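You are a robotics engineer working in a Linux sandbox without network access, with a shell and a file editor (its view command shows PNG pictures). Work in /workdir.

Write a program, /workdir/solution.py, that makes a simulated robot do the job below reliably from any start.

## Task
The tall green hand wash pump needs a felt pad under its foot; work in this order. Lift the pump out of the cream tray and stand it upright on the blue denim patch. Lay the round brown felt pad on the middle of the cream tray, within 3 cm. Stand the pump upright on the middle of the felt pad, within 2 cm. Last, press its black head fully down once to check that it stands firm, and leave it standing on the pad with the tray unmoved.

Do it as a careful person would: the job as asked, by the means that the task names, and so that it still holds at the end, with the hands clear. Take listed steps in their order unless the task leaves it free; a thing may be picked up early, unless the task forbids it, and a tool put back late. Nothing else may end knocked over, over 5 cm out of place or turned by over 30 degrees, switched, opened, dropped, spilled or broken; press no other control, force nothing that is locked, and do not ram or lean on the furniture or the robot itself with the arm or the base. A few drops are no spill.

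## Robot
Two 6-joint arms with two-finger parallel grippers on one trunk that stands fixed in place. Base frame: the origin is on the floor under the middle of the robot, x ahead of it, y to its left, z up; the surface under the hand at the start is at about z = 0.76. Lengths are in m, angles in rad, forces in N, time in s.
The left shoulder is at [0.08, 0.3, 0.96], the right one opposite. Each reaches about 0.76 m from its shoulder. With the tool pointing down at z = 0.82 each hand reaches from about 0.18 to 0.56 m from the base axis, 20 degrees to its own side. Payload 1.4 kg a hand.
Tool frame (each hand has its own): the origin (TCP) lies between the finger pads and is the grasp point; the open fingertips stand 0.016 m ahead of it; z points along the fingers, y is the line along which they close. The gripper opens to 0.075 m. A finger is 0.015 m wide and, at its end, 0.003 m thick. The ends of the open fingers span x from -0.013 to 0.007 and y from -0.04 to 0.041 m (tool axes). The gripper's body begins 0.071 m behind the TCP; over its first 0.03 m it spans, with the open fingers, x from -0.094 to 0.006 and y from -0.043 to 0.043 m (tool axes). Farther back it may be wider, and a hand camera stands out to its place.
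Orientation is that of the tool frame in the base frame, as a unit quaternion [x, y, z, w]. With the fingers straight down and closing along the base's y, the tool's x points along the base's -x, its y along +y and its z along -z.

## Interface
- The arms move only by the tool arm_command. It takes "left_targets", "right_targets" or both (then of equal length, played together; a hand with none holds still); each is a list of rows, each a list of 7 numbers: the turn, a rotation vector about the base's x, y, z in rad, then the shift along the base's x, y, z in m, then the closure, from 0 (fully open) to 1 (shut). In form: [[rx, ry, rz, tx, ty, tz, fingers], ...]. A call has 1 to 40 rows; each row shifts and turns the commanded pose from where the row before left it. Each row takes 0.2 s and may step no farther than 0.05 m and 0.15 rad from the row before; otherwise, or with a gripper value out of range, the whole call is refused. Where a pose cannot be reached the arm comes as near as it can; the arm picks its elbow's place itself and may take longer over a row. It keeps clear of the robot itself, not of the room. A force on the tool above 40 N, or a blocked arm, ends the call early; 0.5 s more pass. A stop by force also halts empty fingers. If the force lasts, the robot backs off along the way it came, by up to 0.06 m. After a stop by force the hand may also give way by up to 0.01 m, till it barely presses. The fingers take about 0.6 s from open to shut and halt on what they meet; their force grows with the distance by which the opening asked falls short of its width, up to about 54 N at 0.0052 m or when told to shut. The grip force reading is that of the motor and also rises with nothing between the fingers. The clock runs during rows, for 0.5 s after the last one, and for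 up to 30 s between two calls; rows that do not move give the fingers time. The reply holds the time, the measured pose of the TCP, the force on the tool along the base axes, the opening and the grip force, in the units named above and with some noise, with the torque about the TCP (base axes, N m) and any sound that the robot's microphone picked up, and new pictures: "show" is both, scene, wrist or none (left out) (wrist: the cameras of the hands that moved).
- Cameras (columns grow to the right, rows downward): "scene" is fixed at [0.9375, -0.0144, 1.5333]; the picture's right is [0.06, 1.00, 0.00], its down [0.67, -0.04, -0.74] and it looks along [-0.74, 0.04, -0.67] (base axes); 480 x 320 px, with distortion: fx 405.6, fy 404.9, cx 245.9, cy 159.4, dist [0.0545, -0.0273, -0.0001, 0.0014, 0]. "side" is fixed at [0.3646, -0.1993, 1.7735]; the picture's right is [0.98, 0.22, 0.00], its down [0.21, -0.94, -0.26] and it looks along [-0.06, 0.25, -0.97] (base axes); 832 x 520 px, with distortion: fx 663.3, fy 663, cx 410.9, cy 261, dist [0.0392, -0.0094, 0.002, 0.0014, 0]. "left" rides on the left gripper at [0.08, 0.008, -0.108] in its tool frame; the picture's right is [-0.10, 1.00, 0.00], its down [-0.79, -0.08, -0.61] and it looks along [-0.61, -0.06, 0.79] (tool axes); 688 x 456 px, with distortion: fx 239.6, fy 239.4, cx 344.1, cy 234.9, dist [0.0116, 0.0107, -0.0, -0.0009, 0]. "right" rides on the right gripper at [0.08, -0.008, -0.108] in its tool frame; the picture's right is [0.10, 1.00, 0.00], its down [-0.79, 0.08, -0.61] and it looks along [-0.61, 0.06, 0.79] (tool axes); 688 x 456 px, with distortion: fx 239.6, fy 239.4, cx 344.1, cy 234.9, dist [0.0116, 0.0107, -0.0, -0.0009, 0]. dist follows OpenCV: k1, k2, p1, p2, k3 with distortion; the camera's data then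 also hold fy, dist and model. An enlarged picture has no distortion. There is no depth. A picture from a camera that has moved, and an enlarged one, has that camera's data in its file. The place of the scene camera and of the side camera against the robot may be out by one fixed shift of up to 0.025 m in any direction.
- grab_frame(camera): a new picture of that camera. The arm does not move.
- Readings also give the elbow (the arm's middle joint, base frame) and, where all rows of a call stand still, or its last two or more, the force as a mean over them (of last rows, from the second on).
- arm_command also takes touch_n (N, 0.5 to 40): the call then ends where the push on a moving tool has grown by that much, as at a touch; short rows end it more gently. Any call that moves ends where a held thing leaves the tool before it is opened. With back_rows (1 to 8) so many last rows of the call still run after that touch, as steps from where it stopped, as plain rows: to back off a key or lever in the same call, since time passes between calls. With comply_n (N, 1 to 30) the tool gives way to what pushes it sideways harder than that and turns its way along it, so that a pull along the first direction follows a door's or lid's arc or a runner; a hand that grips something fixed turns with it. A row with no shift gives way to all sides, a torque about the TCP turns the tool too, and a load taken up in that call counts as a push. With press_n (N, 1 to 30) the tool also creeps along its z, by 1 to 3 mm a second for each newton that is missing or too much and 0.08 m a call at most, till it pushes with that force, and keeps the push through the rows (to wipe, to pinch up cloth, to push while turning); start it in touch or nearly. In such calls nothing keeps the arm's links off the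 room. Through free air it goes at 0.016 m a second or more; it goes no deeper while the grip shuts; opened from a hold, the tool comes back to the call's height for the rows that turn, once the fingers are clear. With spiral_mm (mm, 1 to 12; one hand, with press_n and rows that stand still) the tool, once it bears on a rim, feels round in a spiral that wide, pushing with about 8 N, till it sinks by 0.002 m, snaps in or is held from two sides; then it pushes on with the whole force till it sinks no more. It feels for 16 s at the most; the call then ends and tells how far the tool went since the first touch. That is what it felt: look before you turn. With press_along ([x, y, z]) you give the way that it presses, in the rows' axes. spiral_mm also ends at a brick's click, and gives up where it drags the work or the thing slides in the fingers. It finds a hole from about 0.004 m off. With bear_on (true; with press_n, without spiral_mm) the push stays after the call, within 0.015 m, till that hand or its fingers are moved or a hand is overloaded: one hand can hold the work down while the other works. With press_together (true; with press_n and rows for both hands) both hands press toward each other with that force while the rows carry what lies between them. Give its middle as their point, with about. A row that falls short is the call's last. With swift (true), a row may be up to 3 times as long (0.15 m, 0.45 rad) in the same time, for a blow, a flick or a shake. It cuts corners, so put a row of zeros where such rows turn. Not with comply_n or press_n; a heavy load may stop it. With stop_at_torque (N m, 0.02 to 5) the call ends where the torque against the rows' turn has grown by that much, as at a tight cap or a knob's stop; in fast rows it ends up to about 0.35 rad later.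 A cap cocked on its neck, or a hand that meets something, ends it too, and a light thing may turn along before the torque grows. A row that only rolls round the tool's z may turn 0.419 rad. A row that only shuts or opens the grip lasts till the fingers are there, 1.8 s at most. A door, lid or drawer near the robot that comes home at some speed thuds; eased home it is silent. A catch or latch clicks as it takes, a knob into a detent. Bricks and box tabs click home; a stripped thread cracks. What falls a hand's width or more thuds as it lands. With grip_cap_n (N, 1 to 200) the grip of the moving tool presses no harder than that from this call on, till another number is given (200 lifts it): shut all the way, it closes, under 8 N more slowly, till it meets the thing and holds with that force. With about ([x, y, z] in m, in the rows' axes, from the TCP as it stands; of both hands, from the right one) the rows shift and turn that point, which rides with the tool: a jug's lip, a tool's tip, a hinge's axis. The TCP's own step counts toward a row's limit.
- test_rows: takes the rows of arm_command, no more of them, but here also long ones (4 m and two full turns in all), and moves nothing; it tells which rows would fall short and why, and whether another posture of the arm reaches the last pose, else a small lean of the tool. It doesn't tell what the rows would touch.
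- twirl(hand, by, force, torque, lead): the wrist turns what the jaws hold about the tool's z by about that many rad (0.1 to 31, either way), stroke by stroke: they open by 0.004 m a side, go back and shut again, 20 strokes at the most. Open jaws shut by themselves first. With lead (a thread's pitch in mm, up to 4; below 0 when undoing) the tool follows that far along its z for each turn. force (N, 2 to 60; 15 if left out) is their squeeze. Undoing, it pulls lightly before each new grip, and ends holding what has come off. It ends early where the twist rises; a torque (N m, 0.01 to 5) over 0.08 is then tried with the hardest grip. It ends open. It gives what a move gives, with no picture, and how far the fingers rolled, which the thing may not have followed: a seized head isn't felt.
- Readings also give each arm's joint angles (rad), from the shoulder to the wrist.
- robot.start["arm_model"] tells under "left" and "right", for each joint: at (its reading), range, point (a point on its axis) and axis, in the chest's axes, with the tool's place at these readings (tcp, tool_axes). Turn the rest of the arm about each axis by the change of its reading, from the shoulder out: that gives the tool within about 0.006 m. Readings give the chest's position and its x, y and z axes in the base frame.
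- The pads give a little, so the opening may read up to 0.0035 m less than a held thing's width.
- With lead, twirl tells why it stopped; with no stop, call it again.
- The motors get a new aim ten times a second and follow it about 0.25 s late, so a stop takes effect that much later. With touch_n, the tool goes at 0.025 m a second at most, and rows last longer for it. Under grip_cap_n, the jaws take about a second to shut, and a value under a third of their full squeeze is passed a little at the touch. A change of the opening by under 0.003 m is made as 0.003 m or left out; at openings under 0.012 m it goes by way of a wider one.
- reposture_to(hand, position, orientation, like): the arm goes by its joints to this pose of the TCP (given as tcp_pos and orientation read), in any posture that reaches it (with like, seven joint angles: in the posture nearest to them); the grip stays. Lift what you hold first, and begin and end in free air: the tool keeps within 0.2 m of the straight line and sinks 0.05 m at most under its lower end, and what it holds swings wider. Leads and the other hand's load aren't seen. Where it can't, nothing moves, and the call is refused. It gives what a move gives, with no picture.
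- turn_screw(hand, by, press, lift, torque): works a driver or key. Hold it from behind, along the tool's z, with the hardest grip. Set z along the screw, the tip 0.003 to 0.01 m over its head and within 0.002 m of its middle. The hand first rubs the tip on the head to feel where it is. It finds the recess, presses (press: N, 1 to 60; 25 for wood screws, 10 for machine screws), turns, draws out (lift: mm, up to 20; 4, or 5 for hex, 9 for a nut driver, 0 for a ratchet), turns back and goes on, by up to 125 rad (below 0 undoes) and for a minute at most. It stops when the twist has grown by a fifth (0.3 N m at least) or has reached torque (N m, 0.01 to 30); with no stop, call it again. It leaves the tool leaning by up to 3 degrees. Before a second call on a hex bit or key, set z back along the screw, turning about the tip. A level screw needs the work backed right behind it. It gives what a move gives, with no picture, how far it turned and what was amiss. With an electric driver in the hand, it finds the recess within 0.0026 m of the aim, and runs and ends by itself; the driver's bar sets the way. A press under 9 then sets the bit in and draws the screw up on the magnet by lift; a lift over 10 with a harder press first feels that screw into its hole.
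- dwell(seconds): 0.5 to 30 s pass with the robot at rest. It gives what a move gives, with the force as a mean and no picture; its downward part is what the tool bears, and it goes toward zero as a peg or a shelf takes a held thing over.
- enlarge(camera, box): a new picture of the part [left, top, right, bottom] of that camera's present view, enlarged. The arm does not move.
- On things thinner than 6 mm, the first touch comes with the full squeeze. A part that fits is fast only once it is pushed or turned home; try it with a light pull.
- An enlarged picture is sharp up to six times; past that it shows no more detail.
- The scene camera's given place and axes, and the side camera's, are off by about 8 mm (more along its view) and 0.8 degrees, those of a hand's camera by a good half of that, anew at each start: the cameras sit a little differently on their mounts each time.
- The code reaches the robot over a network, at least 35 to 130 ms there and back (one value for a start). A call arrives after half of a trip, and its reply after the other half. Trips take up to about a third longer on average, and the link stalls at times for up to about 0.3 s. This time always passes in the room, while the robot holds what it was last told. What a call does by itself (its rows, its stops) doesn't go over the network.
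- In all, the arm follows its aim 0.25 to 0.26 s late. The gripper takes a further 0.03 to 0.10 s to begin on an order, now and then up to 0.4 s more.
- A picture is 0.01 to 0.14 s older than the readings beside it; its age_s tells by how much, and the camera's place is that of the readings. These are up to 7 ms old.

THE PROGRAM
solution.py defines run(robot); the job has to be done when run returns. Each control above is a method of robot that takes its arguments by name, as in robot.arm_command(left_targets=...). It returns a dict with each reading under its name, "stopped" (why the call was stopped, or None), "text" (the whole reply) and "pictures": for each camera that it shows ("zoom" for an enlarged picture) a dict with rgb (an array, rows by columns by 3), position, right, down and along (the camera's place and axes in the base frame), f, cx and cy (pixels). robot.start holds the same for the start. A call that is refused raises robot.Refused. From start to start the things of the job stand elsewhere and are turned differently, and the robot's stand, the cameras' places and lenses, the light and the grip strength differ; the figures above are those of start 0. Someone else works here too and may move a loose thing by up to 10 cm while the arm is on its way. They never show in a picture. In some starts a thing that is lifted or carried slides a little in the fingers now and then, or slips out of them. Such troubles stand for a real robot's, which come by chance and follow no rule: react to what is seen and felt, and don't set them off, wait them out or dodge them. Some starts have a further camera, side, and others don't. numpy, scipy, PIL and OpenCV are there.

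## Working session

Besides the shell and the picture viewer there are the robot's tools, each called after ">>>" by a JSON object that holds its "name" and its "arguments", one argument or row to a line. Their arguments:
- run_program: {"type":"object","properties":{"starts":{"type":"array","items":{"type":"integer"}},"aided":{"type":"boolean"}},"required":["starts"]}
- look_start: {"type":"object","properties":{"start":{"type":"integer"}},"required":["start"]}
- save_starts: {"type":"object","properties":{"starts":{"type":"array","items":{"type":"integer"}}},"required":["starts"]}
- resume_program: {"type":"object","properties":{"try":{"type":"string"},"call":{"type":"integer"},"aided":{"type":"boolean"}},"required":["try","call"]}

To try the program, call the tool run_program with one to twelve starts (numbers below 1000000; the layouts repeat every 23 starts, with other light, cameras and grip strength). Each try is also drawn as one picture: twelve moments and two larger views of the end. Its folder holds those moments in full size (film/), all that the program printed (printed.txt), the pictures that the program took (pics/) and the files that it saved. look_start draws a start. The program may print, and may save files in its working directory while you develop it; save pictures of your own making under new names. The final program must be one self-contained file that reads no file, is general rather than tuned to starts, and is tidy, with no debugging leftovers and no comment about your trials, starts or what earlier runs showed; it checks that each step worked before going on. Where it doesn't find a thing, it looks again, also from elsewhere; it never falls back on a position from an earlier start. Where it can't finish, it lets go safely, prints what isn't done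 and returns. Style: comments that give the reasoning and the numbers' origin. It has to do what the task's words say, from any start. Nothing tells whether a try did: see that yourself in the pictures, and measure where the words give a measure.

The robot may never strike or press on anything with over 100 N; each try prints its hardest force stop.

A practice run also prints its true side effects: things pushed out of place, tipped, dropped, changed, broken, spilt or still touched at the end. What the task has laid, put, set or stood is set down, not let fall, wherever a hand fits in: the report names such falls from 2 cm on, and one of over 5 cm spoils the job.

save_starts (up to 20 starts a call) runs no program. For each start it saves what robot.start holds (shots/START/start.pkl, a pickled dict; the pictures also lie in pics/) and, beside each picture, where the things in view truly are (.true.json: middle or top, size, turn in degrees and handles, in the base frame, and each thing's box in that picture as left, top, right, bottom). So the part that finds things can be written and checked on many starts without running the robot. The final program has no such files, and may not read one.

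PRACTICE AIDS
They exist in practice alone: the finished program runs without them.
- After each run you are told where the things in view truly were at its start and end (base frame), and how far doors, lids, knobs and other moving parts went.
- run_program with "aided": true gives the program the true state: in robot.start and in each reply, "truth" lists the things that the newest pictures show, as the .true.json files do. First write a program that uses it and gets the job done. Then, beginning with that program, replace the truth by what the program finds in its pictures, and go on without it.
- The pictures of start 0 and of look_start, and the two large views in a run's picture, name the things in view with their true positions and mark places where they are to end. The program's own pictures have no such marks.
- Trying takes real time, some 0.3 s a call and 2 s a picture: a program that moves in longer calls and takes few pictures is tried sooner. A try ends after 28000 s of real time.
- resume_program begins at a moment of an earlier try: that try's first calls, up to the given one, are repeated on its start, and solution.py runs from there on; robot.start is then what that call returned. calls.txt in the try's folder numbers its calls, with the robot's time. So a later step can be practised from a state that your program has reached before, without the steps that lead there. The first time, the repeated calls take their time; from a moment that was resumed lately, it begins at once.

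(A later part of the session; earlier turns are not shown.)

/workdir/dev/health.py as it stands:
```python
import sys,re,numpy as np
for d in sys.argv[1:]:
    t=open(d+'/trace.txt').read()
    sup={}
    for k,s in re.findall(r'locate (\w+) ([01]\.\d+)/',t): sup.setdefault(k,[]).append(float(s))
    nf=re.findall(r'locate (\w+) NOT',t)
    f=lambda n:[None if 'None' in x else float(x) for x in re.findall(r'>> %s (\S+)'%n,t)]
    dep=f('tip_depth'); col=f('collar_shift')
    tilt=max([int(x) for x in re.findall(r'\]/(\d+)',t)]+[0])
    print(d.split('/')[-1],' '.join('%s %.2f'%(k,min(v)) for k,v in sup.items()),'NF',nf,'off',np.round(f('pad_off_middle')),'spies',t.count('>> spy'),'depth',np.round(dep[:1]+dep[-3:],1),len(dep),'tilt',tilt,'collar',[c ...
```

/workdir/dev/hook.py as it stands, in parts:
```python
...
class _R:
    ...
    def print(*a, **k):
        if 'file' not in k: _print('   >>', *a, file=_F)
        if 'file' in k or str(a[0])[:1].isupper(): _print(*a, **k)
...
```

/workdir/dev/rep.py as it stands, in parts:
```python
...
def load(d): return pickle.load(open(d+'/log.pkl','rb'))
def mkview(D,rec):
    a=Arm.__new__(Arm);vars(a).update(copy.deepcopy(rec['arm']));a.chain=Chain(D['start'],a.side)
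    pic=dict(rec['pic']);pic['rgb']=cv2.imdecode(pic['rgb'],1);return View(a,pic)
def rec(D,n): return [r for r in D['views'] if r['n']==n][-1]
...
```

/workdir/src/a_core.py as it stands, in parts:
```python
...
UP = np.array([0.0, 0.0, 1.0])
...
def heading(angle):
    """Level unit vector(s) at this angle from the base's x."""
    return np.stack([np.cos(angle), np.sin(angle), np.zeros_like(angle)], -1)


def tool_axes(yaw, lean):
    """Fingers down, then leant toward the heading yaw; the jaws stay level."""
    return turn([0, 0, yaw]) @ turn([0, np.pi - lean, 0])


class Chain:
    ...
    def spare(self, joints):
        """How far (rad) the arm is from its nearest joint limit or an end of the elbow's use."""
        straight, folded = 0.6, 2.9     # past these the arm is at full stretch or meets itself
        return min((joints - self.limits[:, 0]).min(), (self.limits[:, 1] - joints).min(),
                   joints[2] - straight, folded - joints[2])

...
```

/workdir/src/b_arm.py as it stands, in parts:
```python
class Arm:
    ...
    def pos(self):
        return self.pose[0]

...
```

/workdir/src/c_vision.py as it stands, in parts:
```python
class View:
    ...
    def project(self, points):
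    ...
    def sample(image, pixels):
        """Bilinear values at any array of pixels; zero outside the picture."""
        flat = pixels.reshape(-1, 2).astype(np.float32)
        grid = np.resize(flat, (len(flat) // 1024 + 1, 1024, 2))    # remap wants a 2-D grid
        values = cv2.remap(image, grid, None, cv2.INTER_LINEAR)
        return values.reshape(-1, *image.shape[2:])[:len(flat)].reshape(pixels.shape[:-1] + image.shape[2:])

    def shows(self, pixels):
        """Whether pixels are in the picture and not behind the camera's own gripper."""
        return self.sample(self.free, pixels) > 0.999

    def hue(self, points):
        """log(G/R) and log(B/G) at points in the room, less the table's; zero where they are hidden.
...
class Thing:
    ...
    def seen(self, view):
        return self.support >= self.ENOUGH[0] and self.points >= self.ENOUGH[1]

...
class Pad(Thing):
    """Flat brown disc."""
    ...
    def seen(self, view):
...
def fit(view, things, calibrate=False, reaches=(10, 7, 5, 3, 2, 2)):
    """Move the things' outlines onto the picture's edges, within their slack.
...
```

```bash
cd /workdir && python3 dev/health.py runs/021_* 2>&1 | cut -c1-260; sed -n '/== lay_pad/,/== pump_to_pad/p' runs/021_start2014/trace.txt | cut -c1-150 | grep -v '^== \(find\|free\|pad_grip\)'
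```

```text
021_start2009 Pump 0.83 Tray 0.86 Pad 1.00 HeldPump 1.00 NF [] off [3. 2.] spies 2 depth [-0.8 13.3 14.2 14.1] 10 tilt 0 collar [-18, -18, -18, -18, -18, -18, -18, None, -17] SB 1 stops 0 reach 0 snd ['click']
021_start2010 Pump 0.88 Tray 0.87 HeldPump 0.98 Pad 1.00 NF ['Pad'] off [7. 7. 9.] spies 3 depth [-2.2 12.2 12.8 12.9] 10 tilt 0 collar [-1, -1, -1, -1, -1, -1, -19, -1, -1, -1, -1, -2, -1] SB 0 stops 0 reach 0 snd ['click']
021_start2011 Pump 0.88 Tray 0.83 HeldPump 1.00 Pad 1.00 NF ['Pad'] off [5. 5.] spies 3 depth [-0.4 12.4 12.8 13. ] 11 tilt 0 collar [-1, -2, -3, -1, -1, -1, -2, -2, -5, -2, -2] SB 2 stops 2 reach 0 snd ['click']
021_start2012 Pump 0.80 Tray 0.85 HeldPump 1.00 Pad 1.00 NF ['Pad'] off [7. 7.] spies 2 depth [ 0.3 13.1 13.7 14. ] 10 tilt 0 collar [-1, -1, -1, -1, 0, 0, 0, 1, 0] SB 0 stops 0 reach 0 snd ['click']
021_start2013 Pump 0.88 Tray 0.85 Pad 1.00 HeldPump 0.98 NF [] off [5. 4. 5.] spies 3 depth [-1.4 13.2 11.9 11.5] 11 tilt 0 collar [-1, -1, -1, -1, -2, -2, -3, -2, -2, -2, -3, -1, -1] SB 0 stops 0 reach 0 snd ['click']
021_start2014 Pump 0.88 Tray 0.78 Pad 0.91 HeldPump 0.95 NF ['Pad', 'Pad', 'Pad', 'Pad'] off [114.   1.   0.] spies 2 depth [-1.7 13.6 14.  13.9] 12 tilt 0 collar [-2, -1, -2, -1, -3, -2, -2, -1, -2, -1] SB 7 stops 1 reach 0 snd ['click']
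021_start2015 Pump 0.89 Tray 0.82 Pad 1.00 HeldPump 1.00 NF [] off [3. 3.] spies 2 depth [-0.4 11.8 12.1 12.5] 10 tilt 0 collar [-2, -2, -2, -2, -2, -2, -1, -2, -3, 0, -1] SB 2 stops 2 reach 0 snd ['click']
021_start2016 Pump 0.83 Tray 0.77 HeldPump 1.00 Pad 1.00 NF ['Pad'] off [7. 7.] spies 2 depth [-0.6 12.6 13.7 12.2] 10 tilt 0 collar [-2, -2, -2, -2, -2, -2, -1, -1, -1] SB 0 stops 0 reach 0 snd ['click']
== lay_pad
45 l mv [ 30.9 164.5   0.1] at [255.4 200.1 973.2] err [ 4.  -1.5  3.2] [-0.1 -0.3 -0.1] F [-0.5 -1.7  1.1] w 75.0
46 PIC left 
     locate Pad 1.00/32 [358.7 146.5 759.8] tilt [ 0. -0.] moved [ 0.5 -0.4 -0.1] dtcp [ 1.1 -0.6  1. ] [-0.1 -0.2 -0. ]
     locate Tray 0.87/86 [427.9  -8.8 759.8] tilt [ 0. -0.] moved [-0.1  1.7 -0. ] dtcp [ 1.4 -0.8  1.1] [-0.1 -0.2 -0. ]
   >> pad_grip [ 25. -40.]
47 l grip 0.41 w 44.0 0.1 at [256.6 199.4 974.3]
48 l mv [ 101.4  -49.7 -128.6] at [351.7 151.4 845.2] err [-6.4  1.7 -0.5] [0.3 0.5 0.1] F [-3.6  1.  -0.6] w 44.0
49 l mv [ 6.4 -1.7  0.5] at [361.3 149.5 845.5] err [ 3.2 -0.2 -0.3] [-0.3 -0.6 -0.1] F [-2.2  0.9 -0.5] w 44.0
50 PIC left 
     locate Pad 0.91/29 [362.6 145.6 760. ] tilt [ 0. -0.] moved [ 3.  -0.4 -0. ] dtcp [ 0.5 -0.5  2.6] [-0.3 -0.4 -0.3]
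51 l mv [ -0.8   0.3 -54.3] at [363.3 147.3 793.9] err [ 2.3 -2.   0.2] [-0.1  0.   0.1] F [0.3 0.3 2. ] w 44.0
52 l mv [-2.3  2.  -0.2] at [359.  152.2 790.2] err [-2.   2.9 -3.5] [0.4 0.5 0.1] F [ 1.4 -0.8 -0.1] w 44.0
53 l mv [ 2.  -2.9  3.5] at [361.9 148.8 793.7] err [ 0.9 -0.5 -0.1] [-0.  -0.2  0.1] F [ 0.  -0.3 -2.7] w 44.0
54 PIC left 
     locate Pad 1.00/32 [360.1 143.6 759.9] tilt [ 0. -0.] moved [-2.5 -1.9 -0. ] dtcp [-0.7  0.6  0.6] [0.2 0.1 0.3]
55 l mv [ -2.7  -2.  -12.5] at [359.4 146.3 785.1] err [ 0.8 -1.   3.4] [-0.1 -0.2  0. ] F [0.2 0.2 2.6] w 44.0
56 l mv [ 0.  0. -2.] at [358.5 146.6 782.7] err [-0.9  0.3 -0.4] [0. 0. 0.] F [ 0.8 -0.7  2.1] w 44.0
57 l mv [ 0.  0. -2.] at [358.5 146.4 780.9] err [ 0.  -0.2  0.2] [ 0.1  0.1 -0. ] F [0.2 1.5 2.6] w 44.0
58 l mv [ 0.  0. -2.] at [357.8 146.7 778.6] err [-0.7  0.3 -0.3] [ 0. -0.  0.] F [-1.5  0.1  1.2] w 44.0
59 l mv [ 0.  0. -2.] at [357.8 146.7 778.3] err [-0.   0.   1.7] [-0. -0. -0.] F [-0.4  1.2  4.1] w 44.0
60 l mv [0. 0. 0.] at [357.9 146.9 778.2] err [ 0.1  0.2 -0.1] [-0.1  0.  -0.1] F [-0.2  1.3  5.6] w 44.0
61 l mv [0. 0. 0.] at [357.7 146.7 778.2] err [-0.2 -0.2  0. ] [ 0.1 -0.1 -0.1] F [0.  0.  4.9] w 44.0
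62 l mv [0. 0. 0.] at [357.9 146.9 778.3] err [0.2 0.2 0.1] [-0.1  0.1  0.1] F [-3.   1.3  4.7] w 44.0
63 l mv [0. 0. 1.] at [357.9 146.8 778.8] err [ 0.  -0.1 -0.5] [ 0.1 -0.1 -0.1] F [ 2.3 -0.9 -1.7] w 44.0
64 l grip 1.00 w 25.2 10.8 at [358.  146.9 778.7]
65 l mv [ 0.6  0.4 44.1] at [358.4 147.5 817.9] err [-0.2  0.2 -4.8] [0.2 0.5 0.1] F [ 0.1 -0.9 -2.1] w 25.2
66 l mv [ 0.2 -0.2  4.8] at [360.7 147.1 824.9] err [ 2.1 -0.2  2.2] [-0.3 -0.3 -0.1] F [ 0.7 -0.3 -2. ] w 25.2
67 l mv [  64.6 -155.7   -2.2] at [424.2  -7.9 825.8] err [-1.1  0.6  3. ] [-0.1 -0.1 -0.1] F [-3.8  4.  -0.3] w 25.2
68 l mv [  1.1  -0.6 -30. ] at [425.1  -9.8 796.2] err [-0.2 -1.3  0.4] [-0.2 -0.2  0.2] F [-0.1 -0.4  1.1] w 25.2
== leave_pad
69 l mv [  0.2   1.3 -10.5] at [426.1  -8.4 787.7] err [0.8 0.2 2. ] [-0.1  0.  -0.1] F [-1.4  1.4  3.2] w 25.2
70 l mv [ 0.  0. -2.] at [425.9  -8.8 784. ] err [-0.2 -0.4 -1.7] [ 0.   0.1 -0. ] F [0.4 0.1 1.7] w 25.2
71 l mv [ 0.  0. -2.] at [426.2  -9.1 783.4] err [ 0.3 -0.3  1.4] [-0.  -0.1  0. ] F [-1.   0.   2.8] w 25.2
72 l mv [0. 0. 0.] at [424.4  -8.6 780.4] err [-1.8  0.4 -3. ] [ 0.1  0.2 -0.1] F [-0.8  0.6  2.1] w 25.2
73 l mv [ 1.5 -0.1 -2. ] at [426.2  -8.5 780.5] err [0.3 0.3 2.1] [0.2 0.3 0. ] F [-2.8  2.2  2.4] w 25.2
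74 l mv [0. 0. 0.] at [426.   -8.6 780.4] err [-0.2 -0.1 -0.1] [0.1 0.1 0. ] F [-5.   2.5  2.9] w 25.2
75 l mv [0. 0. 0.] at [425.8  -8.8 780.4] err [-0.2 -0.2 -0. ] [-0.  0.  0.] F [-0.7  0.6  4. ] w 25.2
76 l mv [0. 0. 0.] at [426.1  -8.6 780.5] err [0.3 0.2 0.1] [-0.  0.  0.] F [-4.   3.7  2.1] w 25.2
77 l mv [0.  0.  2.4] at [426.1  -8.6 780.9] err [ 0.  0. -2.] [-0.  0.  0.] F [-1.5  2.8  0.1] w 25.2
78 l mv [0. 0. 2.] at [425.7  -8.3 781. ] err [-0.4  0.3 -1.9] [ 0.   0.1 -0. ] F [-1.8  1.5 -1.2] w 25.2
79 l mv [0.  0.  1.9] at [425.5  -8.3 782.2] err [-0.2 -0.  -0.7] [ 0.2  0.2 -0.1] F [-2.8  2.3  0. ] w 25.2
80 l mv [0. 0. 1.] at [425.5  -8.3 782.3] err [-0.   0.  -0.9] [ 0. -0. -0.] F [-1.1  0.  -0.9] w 25.2
81 l mv [0. 0. 1.] at [425.   -7.9 782.3] err [-0.5  0.4 -1. ] [0.  0.1 0. ] F [ 1.3 -1.8 -1.9] w 25.2
82 l mv [0. 0. 1.] at [424.8  -7.8 782.3] err [-0.2  0.1 -1. ] [-0.  0.  0.] F [ 0.5 -0.2 -2.1] w 25.2
83 l mv [0. 0. 1.] at [423.8  -6.7 782.5] err [-1.   1.1 -0.8] [0.4 0.3 0. ] F [ 0.3 -0.5 -2.1] w 25.2
84 l mv [0. 0. 1.] at [424.2  -6.  783.2] err [ 0.4  0.7 -0.3] [-0.1 -0.1  0.2] F [ 0.8 -0.5 -2.2] w 25.2
85 l grip 0.52 w 36.1 0.0 at [424.2  -6.4 783.7]
86 l mv [ 0.  0. 50.] at [424.2  -6.5 833. ] err [-0.  -0.2 -0.7] [ 0.2  0.2 -0.1] F [ 0.4 -0.6 -2.8] w 36.1
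87 l grip 0.00 w 75.0 0.0 at [425.7  -7.7 835.1]
== pad_off_middle
== watch_tray
88 l mv [-149.7  126.3  139.5] at [275.5 121.2 971.9] err [0.7 1.5 1.9] [-0.1 -0.2  0.6] F [ 2.7 -2.1  0.7] w 75.0
89 PIC left 
     locate Pad 1.00/32 [414.4  -4.9 763.9] tilt [ 0. -0.] moved [-14.    6.3  -0.1] dtcp [ 0.1 -0.1  0.1] [-0. -0.  0.]
     locate Tray 0.85/84 [514.8 -56.3 759.9] tilt [0. 0.] moved [ 86.9 -47.5   0.1] dtcp [-0.1  0.   0. ] [ 0.   0.  -0.1]
   >> pad_off_middle 113.61837323371512
   >> Setback: the pad isn't on the middle of the tray.
90 l mv [ 0.  0. 13.] at [275.4 121.  986.3] err [ 0.  -0.2  1.3] [-0.1 -0.2 -0. ] F [ 0.3  1.8 -2.5] w 75.0
91 l grip 0.00 w 75.0 0.2 at [275.5 120.9 986.4]
== lay_pad
92 l mv [ 47.2 -47.3 -16.4] at [321.7  72.3 966.4] err [-1.  -1.4 -3.6] [-0.   0.  -0.3] F [-3.   2.6 -0.2] w 75.0
93 PIC left 
     locate Pad 1.00/32 [417.6  -7.7 763.7] tilt [ 0. -0.] moved [ 3.9 -3.1 -0.1] dtcp [-0.7  0.6  1.8] [-0.1 -0.2 -0. ]
     locate Tray 0.87/85 [516.1 -56.8 760. ] tilt [0. 0.] moved [ 1.3 -0.4  0.1] dtcp [-0.4  0.3  0.1] [ 0.1  0.  -0. ]
   >> pad_grip [35. 20.]
94 l grip 0.41 w 45.6 0.1 at [322.4  70.8 966.3]
95 l mv [  87.2  -74.3 -121.4] at [410.5  -3.1 849.8] err [0.9 0.4 5. ] [-0.3 -0.2  0.1] F [-3.9  3.8  0.2] w 45.6
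96 l mv [-0.9 -0.4 -5. ] at [408.6  -3.5 845.4] err [-1.   0.1  0.6] [-0.1 -0.  -0.1] F [0.3 1.2 2.2] w 45.6
97 PIC left 
     locate Pad 1.00/32 [423.2  -6.9 760. ] tilt [ 0. -0.] moved [ 7.3 -1.1 -0. ] dtcp [ 0.1 -0.2  3.6] [-0.2 -0.3  0.3]
98 l mv [  8.2  -1.  -56.2] at [415.9  -3.6 792.6] err [-1.   1.1 -0.2] [0.2 0.2 0.1] F [-3.2  2.2  1.6] w 45.6
99 PIC left 
     locate Pad NOT FOUND moved [0. 0. 0.] dtcp [0. 0. 0.] [0. 0. 0.]
   >> Setback: the pad isn't where it was.
100 l mv [ 0.  0. 60.] at [414.   -0.5 845.3] err [-1.9  3.1 -7.2] [ 0.5  0.8 -0.1] F [-0.4 -0.1 -2.8] w 45.6
101 l grip 0.00 w 74.5 0.1 at [414.5  -0.8 846.4]
== lay_pad
102 l mv [-83.   71.3 123.6] at [332.3  67.4 974.4] err [ 0.8 -3.1  4.4] [-0.4 -0.4  0.2] F [ 1.7 -1.7  0.1] w 74.5
103 PIC left 
     locate Pad 1.00/32 [426.1 -10.  759.9] tilt [ 0. -0.] moved [ 3.  -3.1 -0. ] dtcp [ 0.8 -0.7  1.2] [-0.2 -0.2 -0.2]
     locate Tray 0.85/84 [517.4 -51.  760.1] tilt [0. 0.] moved [1.3 5.8 0.1] dtcp [-1.7  1.2 -1.4] [0.3 0.3 0. ]
   >> pad_grip [35. 40.]
104 l grip 0.41 w 44.5 0.1 at [330.6  68.6 973. ]
105 l mv [  81.7  -72.2 -128.1] at [411.4  -3.6 845.8] err [-1.   0.1  1. ] [-0.1  0.  -0.2] F [-3.   4.1  0.1] w 44.5
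106 PIC left 
     locate Pad 1.00/32 [421.8  -5.1 760. ] tilt [ 0. -0.] moved [ 2.8 -1.4 -0. ] dtcp [ 0.7 -0.8  1.6] [-0.2 -0.4  0.5]
107 l mv [  3.   -0.8 -54.7] at [415.8  -5.2 793.2] err [ 0.7 -0.1  0.3] [-0.2 -0.3  0. ] F [ 0.8 -1.3  1. ] w 44.5
108 PIC left 
     locate Pad NOT FOUND moved [0. 0. 0.] dtcp [0. 0. 0.] [0. 0. 0.]
   >> Setback: the pad isn't where it was.
109 l mv [ 0.  0. 60.] at [415.3  -2.7 845.1] err [-0.4  2.5 -8. ] [0.7 0.6 0.1] F [ 1.2 -2.5 -1.7] w 44.5
110 l grip 0.00 w 74.5 0.2 at [415.3  -2.8 845.1]
== lay_pad
111 l mv [-85.3  75.  124.9] at [332.6  69.  977.9] err [ 2.5 -3.2  7.9] [-0.6 -0.3 -0.2] F [ 1.5 -2.4 -0.1] w 74.5
112 l mv [-2.5  3.2 -7.9] at [328.3  74.1 967.9] err [-1.8  1.8 -2.1] [0.2 0.3 0.2] F [ 1.7 -2.8  1.6] w 74.5
113 PIC left 
     locate Pad 1.00/32 [425.7  -7.8 760. ] tilt [ 0. -0.] moved [ 3.9 -2.7 -0. ] dtcp [ 1.  -0.9  1.8] [-0.2 -0.3 -0.2]
     locate Tray 0.89/87 [518.2 -48.6 760.1] tilt [0. 0.] moved [0.8 2.4 0. ] dtcp [-1.   0.5 -0.6] [ 0.2  0.2 -0. ]
   >> pad_grip [35. 40.]
114 l grip 0.41 w 43.7 0.1 at [327.4  75.4 966.8]
115 l mv [  85.2  -77.6 -122. ] at [412.4  -1.3 848. ] err [-0.1  0.9  3.2] [-0.3  0.1 -0.1] F [-3.3  5.1  0.8] w 43.7
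116 PIC left 
     locate Pad 1.00/32 [420.7  -4.9 760. ] tilt [ 0. -0.] moved [ 1.4 -2.7  0. ] dtcp [ 0.3 -0.3  0.1] [-0.1 -0.1  0.2]
117 l mv [  1.3  -3.3 -55.2] at [414.8  -6.8 792.3] err [ 0.8 -1.9 -0.6] [-0.5 -0.2  0.3] F [ 0.2 -0.5  2.6] w 43.7
118 PIC left 
     locate Pad NOT FOUND moved [0. 0. 0.] dtcp [0. 0. 0.] [0. 0. 0.]
   >> Setback: the pad isn't where it was.
119 l mv [ 0.  0. 60.] at [412.5  -4.5 846.6] err [-2.2  2.2 -5.6] [ 1.   0.8 -0.1] F [-0.4  0.7 -2.7] w 43.7
120 l grip 0.00 w 74.5 0.1 at [413.6  -5.5 849.3]
== lay_pad
121 l mv [-84.6  78.1 120.7] at [331.1  69.1 973.7] err [ 2.  -3.5  3.7] [-0.5 -0.5 -0.2] F [ 3.3 -2.6  0.5] w 74.5
122 PIC left 
     locate Pad 1.00/32 [424.1  -6.6 760. ] tilt [ 0. -0.] moved [ 3.3 -1.8 -0. ] dtcp [ 1.1 -0.9  1.9] [-0.2 -0.3 -0.1]
     locate Tray 0.86/86 [517.3 -49.  760.2] tilt [0. 0.] moved [-0.8 -0.4  0.1] dtcp [-0.6 -0.1 -0.2] [-0.1  0.2  0. ]
   >> pad_grip [35. 40.]
123 l grip 0.41 w 44.8 0.1 at [330.4  68.9 973.6]
124 l mv [  81.6  -71.9 -128.8] at [411.6  -0.2 844.7] err [-0.4  2.9 -0.1] [-0.1  0.5  0.1] F [-2.7  3.7  0.9] w 44.8
125 PIC left 
     locate Pad 1.00/32 [421.3  -5.5 760. ] tilt [ 0.1 -0. ] moved [ 2.6 -2.5 -0. ] dtcp [ 0.3 -0.4  0.9] [-0.1 -0.2  0.2]
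126 l mv [  2.7  -4.9 -52.8] at [415.6  -8.2 791.4] err [ 1.  -2.7 -1.4] [-0.4 -0.1  0. ] F [-0.2 -0.8  2. ] w 44.8
127 l mv [-1.   2.7  1.4] at [413.2  -5.3 789.9] err [-1.4  0.2 -2.9] [0.5 0.3 0.2] F [ 2.7 -2.1 -1. ] w 44.8
128 l mv [ 1.4 -0.2  2.9] at [413.9  -3.5 789.4] err [-0.7  2.  -3.5] [ 0.1  0.2 -0.3] F [ 2.  -1.7 -1.7] w 44.8
129 l mv [ 0.7 -2.   3.5] at [414.1  -5.2 793.2] err [-0.5  0.3  0.4] [0.3 0.2 0.1] F [-0.4  0.8 -2.4] w 44.8
130 PIC left 
     locate Pad NOT FOUND moved [0. 0. 0.] dtcp [0. 0. 0.] [0. 0. 0.]
   >> Setback: the pad isn't where it was.
131 l mv [ 0.  0. 60.] at [413.5  -4.2 852.9] err [-0.6  0.9 -0.3] [-0.  0.  0.] F [ 0.8  0.5 -2.1] w 44.8
132 l grip 0.00 w 74.8 0.0 at [414.8  -5.7 854.5]
== lay_pad
133 l mv [-85.1  77.6 115.5] at [332.7  70.  976.7] err [ 3.  -1.9  6.7] [-0.5 -0.7  0.2] F [ 1.8 -2.4  1. ] w 74.8
134 PIC left 
     locate Pad 1.00/32 [423.   -6.1 760. ] tilt [ 0.1 -0. ] moved [ 1.7 -0.6 -0. ] dtcp [ 0.8 -0.7  1.5] [-0.2 -0.2 -0.1]
     locate Tray 0.89/89 [517.9 -47.9 760.2] tilt [0. 0.] moved [0.5 1.1 0.1] dtcp [-0.3  0.2 -0.5] [ 0.1  0.1 -0. ]
   >> pad_grip [25. 40.]
135 l grip 0.41 w 44.8 0.0 at [331.8  70.9 975.2]
136 l mv [  83.1  -73.3 -129.4] at [411.5  -1.4 845. ] err [-3.4  1.  -0.7] [-0.1  0.5  0.2] F [-2.   3.1  0.6] w 44.8
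137 PIC left 
     locate Pad 1.00/32 [420.5  -5.  760. ] tilt [ 0.1 -0. ] moved [ 1.6 -2.5 -0. ] dtcp [ 0.2 -0.1  0.4] [-0.  -0.1  0.1]
138 l mv [  4.8  -3.4 -51.7] at [417.4  -6.6 795.2] err [ 1.  -1.6  1.5] [-0.5 -0.2 -0.1] F [ 0.6 -0.8  1.7] w 44.8
139 PIC left 
     locate Pad 1.00/32 [421.6  -5.5 760.1] tilt [ 0.1 -0. ] moved [ 1.  -0.5  0.1] dtcp [ 0.2 -0.4 -0.9] [ 0.  -0.1  0.2]
140 l mv [ -0.2   1.4 -12.5] at [415.8  -3.7 780.4] err [-1.7  1.8 -1.4] [ 0.6  0.5 -0.1] F [-1.   0.8  2.3] w 44.8
141 l mv [ 0.  0. -2.] at [415.6  -3.9 780.3] err [-0.2 -0.2  1.9] [0. 0. 0.] F [-1.9  0.8  2.2] w 44.8
142 l mv [0. 0. 0.] at [415.4  -4.  780.3] err [-0.2 -0.1 -0. ] [ 0.   0.  -0.1] F [-0.1  0.   2.4] w 44.8
143 l mv [0. 0. 0.] at [415.4  -3.9 779.8] err [ 0.   0.1 -0.5] [ 0. -0.  0.] F [-2.1  1.6  4.4] w 44.8
144 l mv [0. 0. 0.] at [415.6  -4.  780. ] err [ 0.2 -0.1  0.2] [-0.1  0.  -0.1] F [-3.9  4.6  3.8] w 44.8
145 l mv [0. 0. 1.] at [415.2  -4.5 780.6] err [-0.4 -0.5 -0.4] [ 0. -0.  0.] F [-1.3  1.8  1.4] w 44.8
146 l grip 1.00 w 25.2 9.0 at [416.4  -4.4 780.4]
147 l mv [ 1.1 -1.1 42.4] at [417.9  -5.9 816.2] err [ 0.4 -0.4 -6.5] [0.5 0.5 0.1] F [ 0.1  0.2 -1.1] w 25.2
148 l mv [-0.4  0.4  6.5] at [417.8  -5.9 823.4] err [ 0.2 -0.4  0.6] [-0.3 -0.4  0. ] F [ 2.7 -2.8 -0.5] w 25.2
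149 l mv [ 99.5 -42.6  -0.6] at [518.5 -47.4 828.9] err [1.2 1.1 6.1] [-0.4 -0.3  0.5] F [-6.5  4.3 -1.3] w 25.2
150 l mv [-1.2 -1.1 -6.1] at [517.3 -50.5 825.5] err [ 0.  -2.   2.7] [-0.2  0.2 -0.3] F [-0.7  0.6  0.8] w 25.2
151 l mv [ -0.    2.  -29.7] at [515.9 -48.2 791.6] err [-1.4  0.4 -4.1] [ 0.7  0.3 -0.2] F [-2.2  0.8  1.1] w 25.2
152 l mv [ 1.4 -0.4  4.1] at [516.6 -47.3 789. ] err [-0.7  1.2 -6.7] [0.  0.4 0. ] F [ 0.2 -1.  -1.7] w 25.2
153 l mv [ 0.7 -1.2  6.7] at [516. -48. 796.] err [-1.3  0.5  0.3] [0.3 0.4 0.2] F [-1.5  0.8 -1.8] w 25.2
== leave_pad
154 l mv [  1.3  -0.5 -10.2] at [517.7 -48.9 787.6] err [ 0.4 -0.3  1.8] [-0.2 -0.4 -0.2] F [ 5.9 -4.9  1. ] w 25.2
155 l mv [ 0.  0. -2.] at [517.9 -48.8 787.5] err [0.2 0.1 1.9] [-0.  -0.1  0. ] F [ 4.9 -3.4  1.8] w 25.2
156 l mv [0. 0. 0.] at [518.  -48.6 787.3] err [ 0.1  0.2 -0.2] [-0.1  0.   0.1] F [ 0.8 -0.7  2.1] w 25.2
157 l mv [0. 0. 0.] at [517.8 -48.8 787.2] err [-0.2 -0.2 -0.1] [ 0.1 -0.1 -0.1] F [ 3.9 -3.3  2.5] w 25.2
158 l mv [0. 0. 0.] at [517.9 -49.4 787.7] err [ 0.1 -0.6  0.6] [-0.2 -0.2 -0. ] F [ 9.4 -7.4  0.7] w 25.2
159 l mv [0.  0.  1.9] at [518.  -50.  792.5] err [ 0.1 -0.6  2.8] [0.1 0.1 0. ] F [-2.6  2.5 -1.3] w 25.2
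160 l grip 0.52 w 36.1 0.1 at [518.9 -49.7 792.6]
161 l mv [ 0.  0. 50.] at [516.3 -47.4 828.6] err [ -2.6   2.3 -14. ] [ 0.8  0.8 -0. ] F [-1.  -0.3 -2.5] w 36.1
162 l mv [ 2.6 -2.3 14. ] at [522.3 -52.9 857.6] err [ 3.4 -3.2 14.9] [-0.9 -0.8 -0.1] F [-0.4  0.5  0.4] w 36.1
163 l mv [ -3.4   3.2 -14.9] at [517.2 -48.5 835.5] err [-1.7  1.2 -7.1] [ 0.4  0.3 -0. ] F [-8.1  6.3 -2.2] w 36.1
164 l grip 0.00 w 75.0 0.1 at [520.  -49.9 843.3]
== pad_off_middle
== watch_tray
165 l mv [-164.8  122.2  131.6] at [358.   75.  964.5] err [-0.6  2.  -5.5] [0.2 0.8 0.3] F [ 2.6 -0.8  1.5] w 75.0
166 PIC left 
     locate Pad 1.00/32 [520.3 -57.1 764. ] tilt [ 0. -0.] moved [-0.2 -6.1 -0. ] dtcp [-0.4  0.3  2. ] [-0.2 -0.2 -0.1]
     locate Tray 0.88/87 [517.  -55.  760.3] tilt [-0.  0.] moved [-0.9 -7.1  0. ] dtcp [-0.6  0.4  0.8] [-0.1  0.   0. ]
   >> pad_off_middle 0.5819155634995271
== pump_to_pad
```

```bash
cd /workdir && python3 - <<'P'
import cv2, numpy as np
ims=[cv2.resize(cv2.imread(f'runs/021_start2014/v{n:03d}l.jpg'),None,fx=.5,fy=.5,interpolation=cv2.INTER_AREA) for n in (50,54,99,108)]
cv2.imwrite('/tmp/a.png',np.vstack([np.hstack(ims[:2]),np.hstack(ims[2:])]))
P
cat > /tmp/p.py <<'P'
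exec(open('/workdir/dev/rep.py').read())
D=load('runs/021_start2014')
for n in (54,99,108,118,130,139):
    r=rec(D,n);v=mkview(D,r);st=r['calls'][0][2];p=Pad(st['pos']);fit(v,[p],True)
    circle, top = heading(np.arange(12) * np.pi / 6), p.pos + p.HEIGHT * UP
    felt, around = top + 0.006 * circle, v.project(top + 0.023 * circle)
    print(n,p.pos*1000,p.support,p.points,np.round(np.median(v.hue(felt),0),2).tolist(),np.round(v.sample(v.log, around).mean(1) - np.median(v.sample(v.log, v.project(felt))),2).tolist(),v.shows(around)*1,p.seen(v))
P
python3 /tmp/p.py
```

```text
54 [360.1 143.6 759.9] 1.0 32.0 [0.029999999329447746, 0.2199999988079071] [0.6700000166893005, 0.7400000095367432, 0.49000000953674316, 0.8600000143051147, 1.0399999618530273, 1.0700000524520874, 1.1100000143051147, 0.9800000190734863, 1.0800000429153442, 1.149999976158142, 1.1200000047683716, 0.8700000047683716] [1 1 1 1 1 1 1 1 1 1 1 1] True
99 [424.8  -6.5 760. ] 0.65625 21.0 [0.009999999776482582, 0.23000000417232513] [-0.7400000095367432, -0.6200000047683716, -0.27000001072883606, 0.5400000214576721, 0.6200000047683716, 0.6899999976158142, 0.7400000095367432, 0.7599999904632568, 0.550000011920929, 0.5199999809265137, 0.07000000029802322, -0.5400000214576721] [1 1 1 1 1 1 1 1 1 1 1 1] False
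108 [424.6  -4.3 760. ] 0.625 20.0 [0.029999999329447746, 0.25] [-0.9900000095367432, -0.800000011920929, -0.17000000178813934, 0.25, 0.3499999940395355, 0.49000000953674316, 0.6200000047683716, 0.6399999856948853, 0.5, 0.550000011920929, -0.10000000149011612, -0.6200000047683716] [1 1 1 1 1 1 1 1 1 1 1 1] False
118 [421.7  -6.1 760. ] 0.625 20.0 [0.019999999552965164, 0.25999999046325684] [-1.0199999809265137, -0.7900000214576721, -0.11999999731779099, 0.2800000011920929, 0.3799999952316284, 0.47999998927116394, 0.6299999952316284, 0.6499999761581421, 0.5099999904632568, 0.5799999833106995, -0.1599999964237213, -0.6299999952316284] [1 1 1 1 1 1 1 1 1 1 1 1] False
130 [423.4  -7.2 760.1] 0.625 20.0 [0.029999999329447746, 0.25999999046325684] [-0.8600000143051147, -0.8299999833106995, -0.12999999523162842, 0.23000000417232513, 0.3700000047683716, 0.5, 0.6200000047683716, 0.6299999952316284, 0.5, 0.5, -0.2199999988079071, -0.5199999809265137] [1 1 1 1 1 1 1 1 1 1 1 1] False
139 [421.6  -5.5 760.1] 1.0 32.0 [-0.0, 0.23000000417232513] [0.3499999940395355, 0.4000000059604645, 0.3499999940395355, 0.4699999988079071, 0.5199999809265137, 0.699999988079071, 0.7699999809265137, 0.7900000214576721, 0.6399999856948853, 0.75, 0.46000000834465027, 0.550000011920929] [1 1 1 1 1 1 1 1 1 1 1 1] True
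```

View /tmp/a.png

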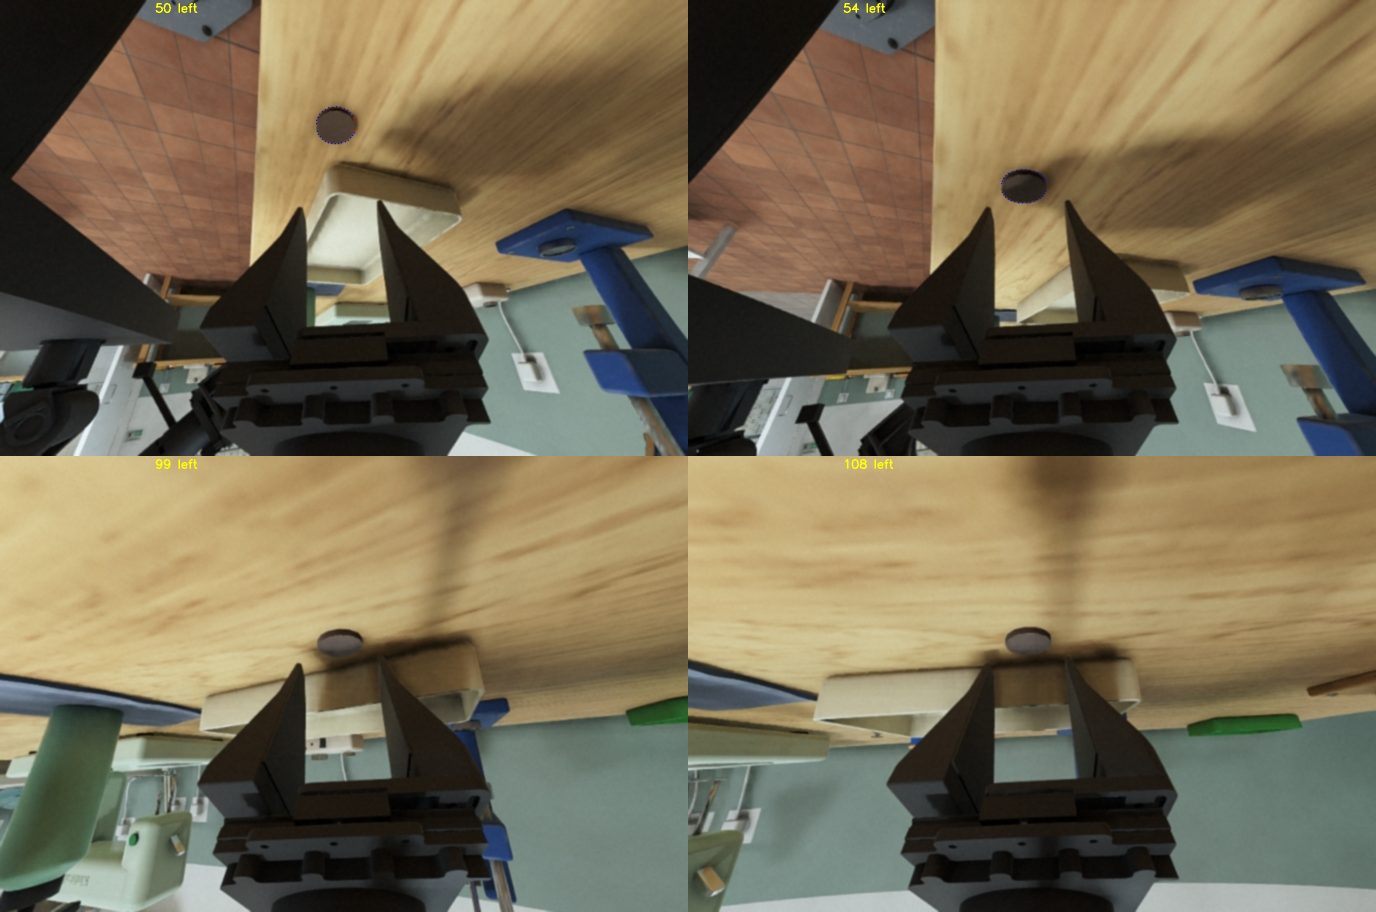

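```bash
cd /workdir && cat > /tmp/p.py <<'P'
exec(open('/workdir/dev/rep.py').read())
import re
D=load('runs/021_start2014');a=mkview(D,rec(D,54)).arm
for lean in (25,35,45,55):
    row=[]
    for d in np.arange(0.25,0.76,0.025):
        p=np.array([0.08,0.3,0.82])+d*heading(np.array(-0.5));ax=tool_axes(-0.5,np.radians(lean));row.append(a.spare(p-ax@[0.003,0,0.016],ax))
    print(lean,np.round(row,2).tolist())
print(np.round(np.arange(0.25,0.76,0.025),3).tolist())
H=[]
for d in sorted(glob.glob('runs/0*/log.pkl')):
    if d[5:8]<'016': continue
    D=load(d[:-8]);T=open(d[:-7]+'trace.txt').read()
    for m in re.finditer(r'\n(\d+) PIC left[^\n]*\n(?:     locate [TP][ru][^\n]*\n)*     locate Pad \d\.\d+/\d+ \[([^\]]*)\]',T):
        v=mkview(D,rec(D,int(m[1])));p=Pad(np.array(m[2].split(),float)/1000);fit(v,[p],True)
        circle, top = heading(np.arange(12) * np.pi / 6), p.pos + p.HEIGHT * UP
        H.append([np.linalg.norm(p.pos-v.eye),*np.median(v.hue(top+0.006*circle),0),p.support,p.pos[2]])
H=np.array(H);np.set_printoptions(precision=2)
for lo,hi in ((0,.17),(.17,.23),(.23,.5)):
    h=H[(H[:,0]>lo)&(H[:,0]<hi)];print(lo,hi,len(h));print(np.percentile(h,[0,5,50,95,100],axis=0).T[:4])
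P
python3 /tmp/p.py
```

```text
25 [0.37, 0.46, 0.56, 0.67, 0.77, 0.89, 1.01, 1.11, 1.02, 0.87, 0.69, 0.49, 0.22, -1.0, -1.0, -1.0, -1.0, -1.0, -1.0, -1.0, -1.0]
35 [0.19, 0.27, 0.37, 0.46, 0.56, 0.67, 0.78, 0.9, 1.02, 1.15, 1.0, 0.85, 0.67, 0.45, 0.16, -1.0, -1.0, -1.0, -1.0, -1.0, -1.0]
45 [0.0, 0.09, 0.18, 0.27, 0.37, 0.47, 0.58, 0.68, 0.8, 0.92, 1.05, 1.12, 0.97, 0.81, 0.62, 0.39, 0.06, -1.0, -1.0, -1.0, -1.0]
55 [-0.18, -0.09, -0.0, 0.09, 0.19, 0.29, 0.39, 0.5, 0.61, 0.73, 0.84, 0.97, 1.1, 1.06, 0.9, 0.73, 0.52, 0.26, -0.33, -1.0, -1.0]
[0.25, 0.275, 0.3, 0.325, 0.35, 0.375, 0.4, 0.425, 0.45, 0.475, 0.5, 0.525, 0.55, 0.575, 0.6, 0.625, 0.65, 0.675, 0.7, 0.725, 0.75]
0 0.17 45
[[ 0.14  0.15  0.16  0.17  0.17]
 [-0.08 -0.06 -0.02  0.04  0.05]
 [ 0.1   0.13  0.19  0.25  0.26]
 [ 0.88  1.    1.    1.    1.  ]]
0.17 0.23 56
[[ 0.18  0.19  0.2   0.21  0.22]
 [-0.14 -0.12 -0.06 -0.    0.02]
 [ 0.04  0.07  0.15  0.22  0.24]
 [ 0.91  0.98  1.    1.    1.  ]]
0.23 0.5 173
[[ 0.32  0.35  0.41  0.43  0.45]
 [-0.14 -0.1  -0.04 -0.    0.04]
 [-0.09  0.06  0.15  0.2   0.22]
 [ 0.    0.22  1.    1.    1.  ]]
```

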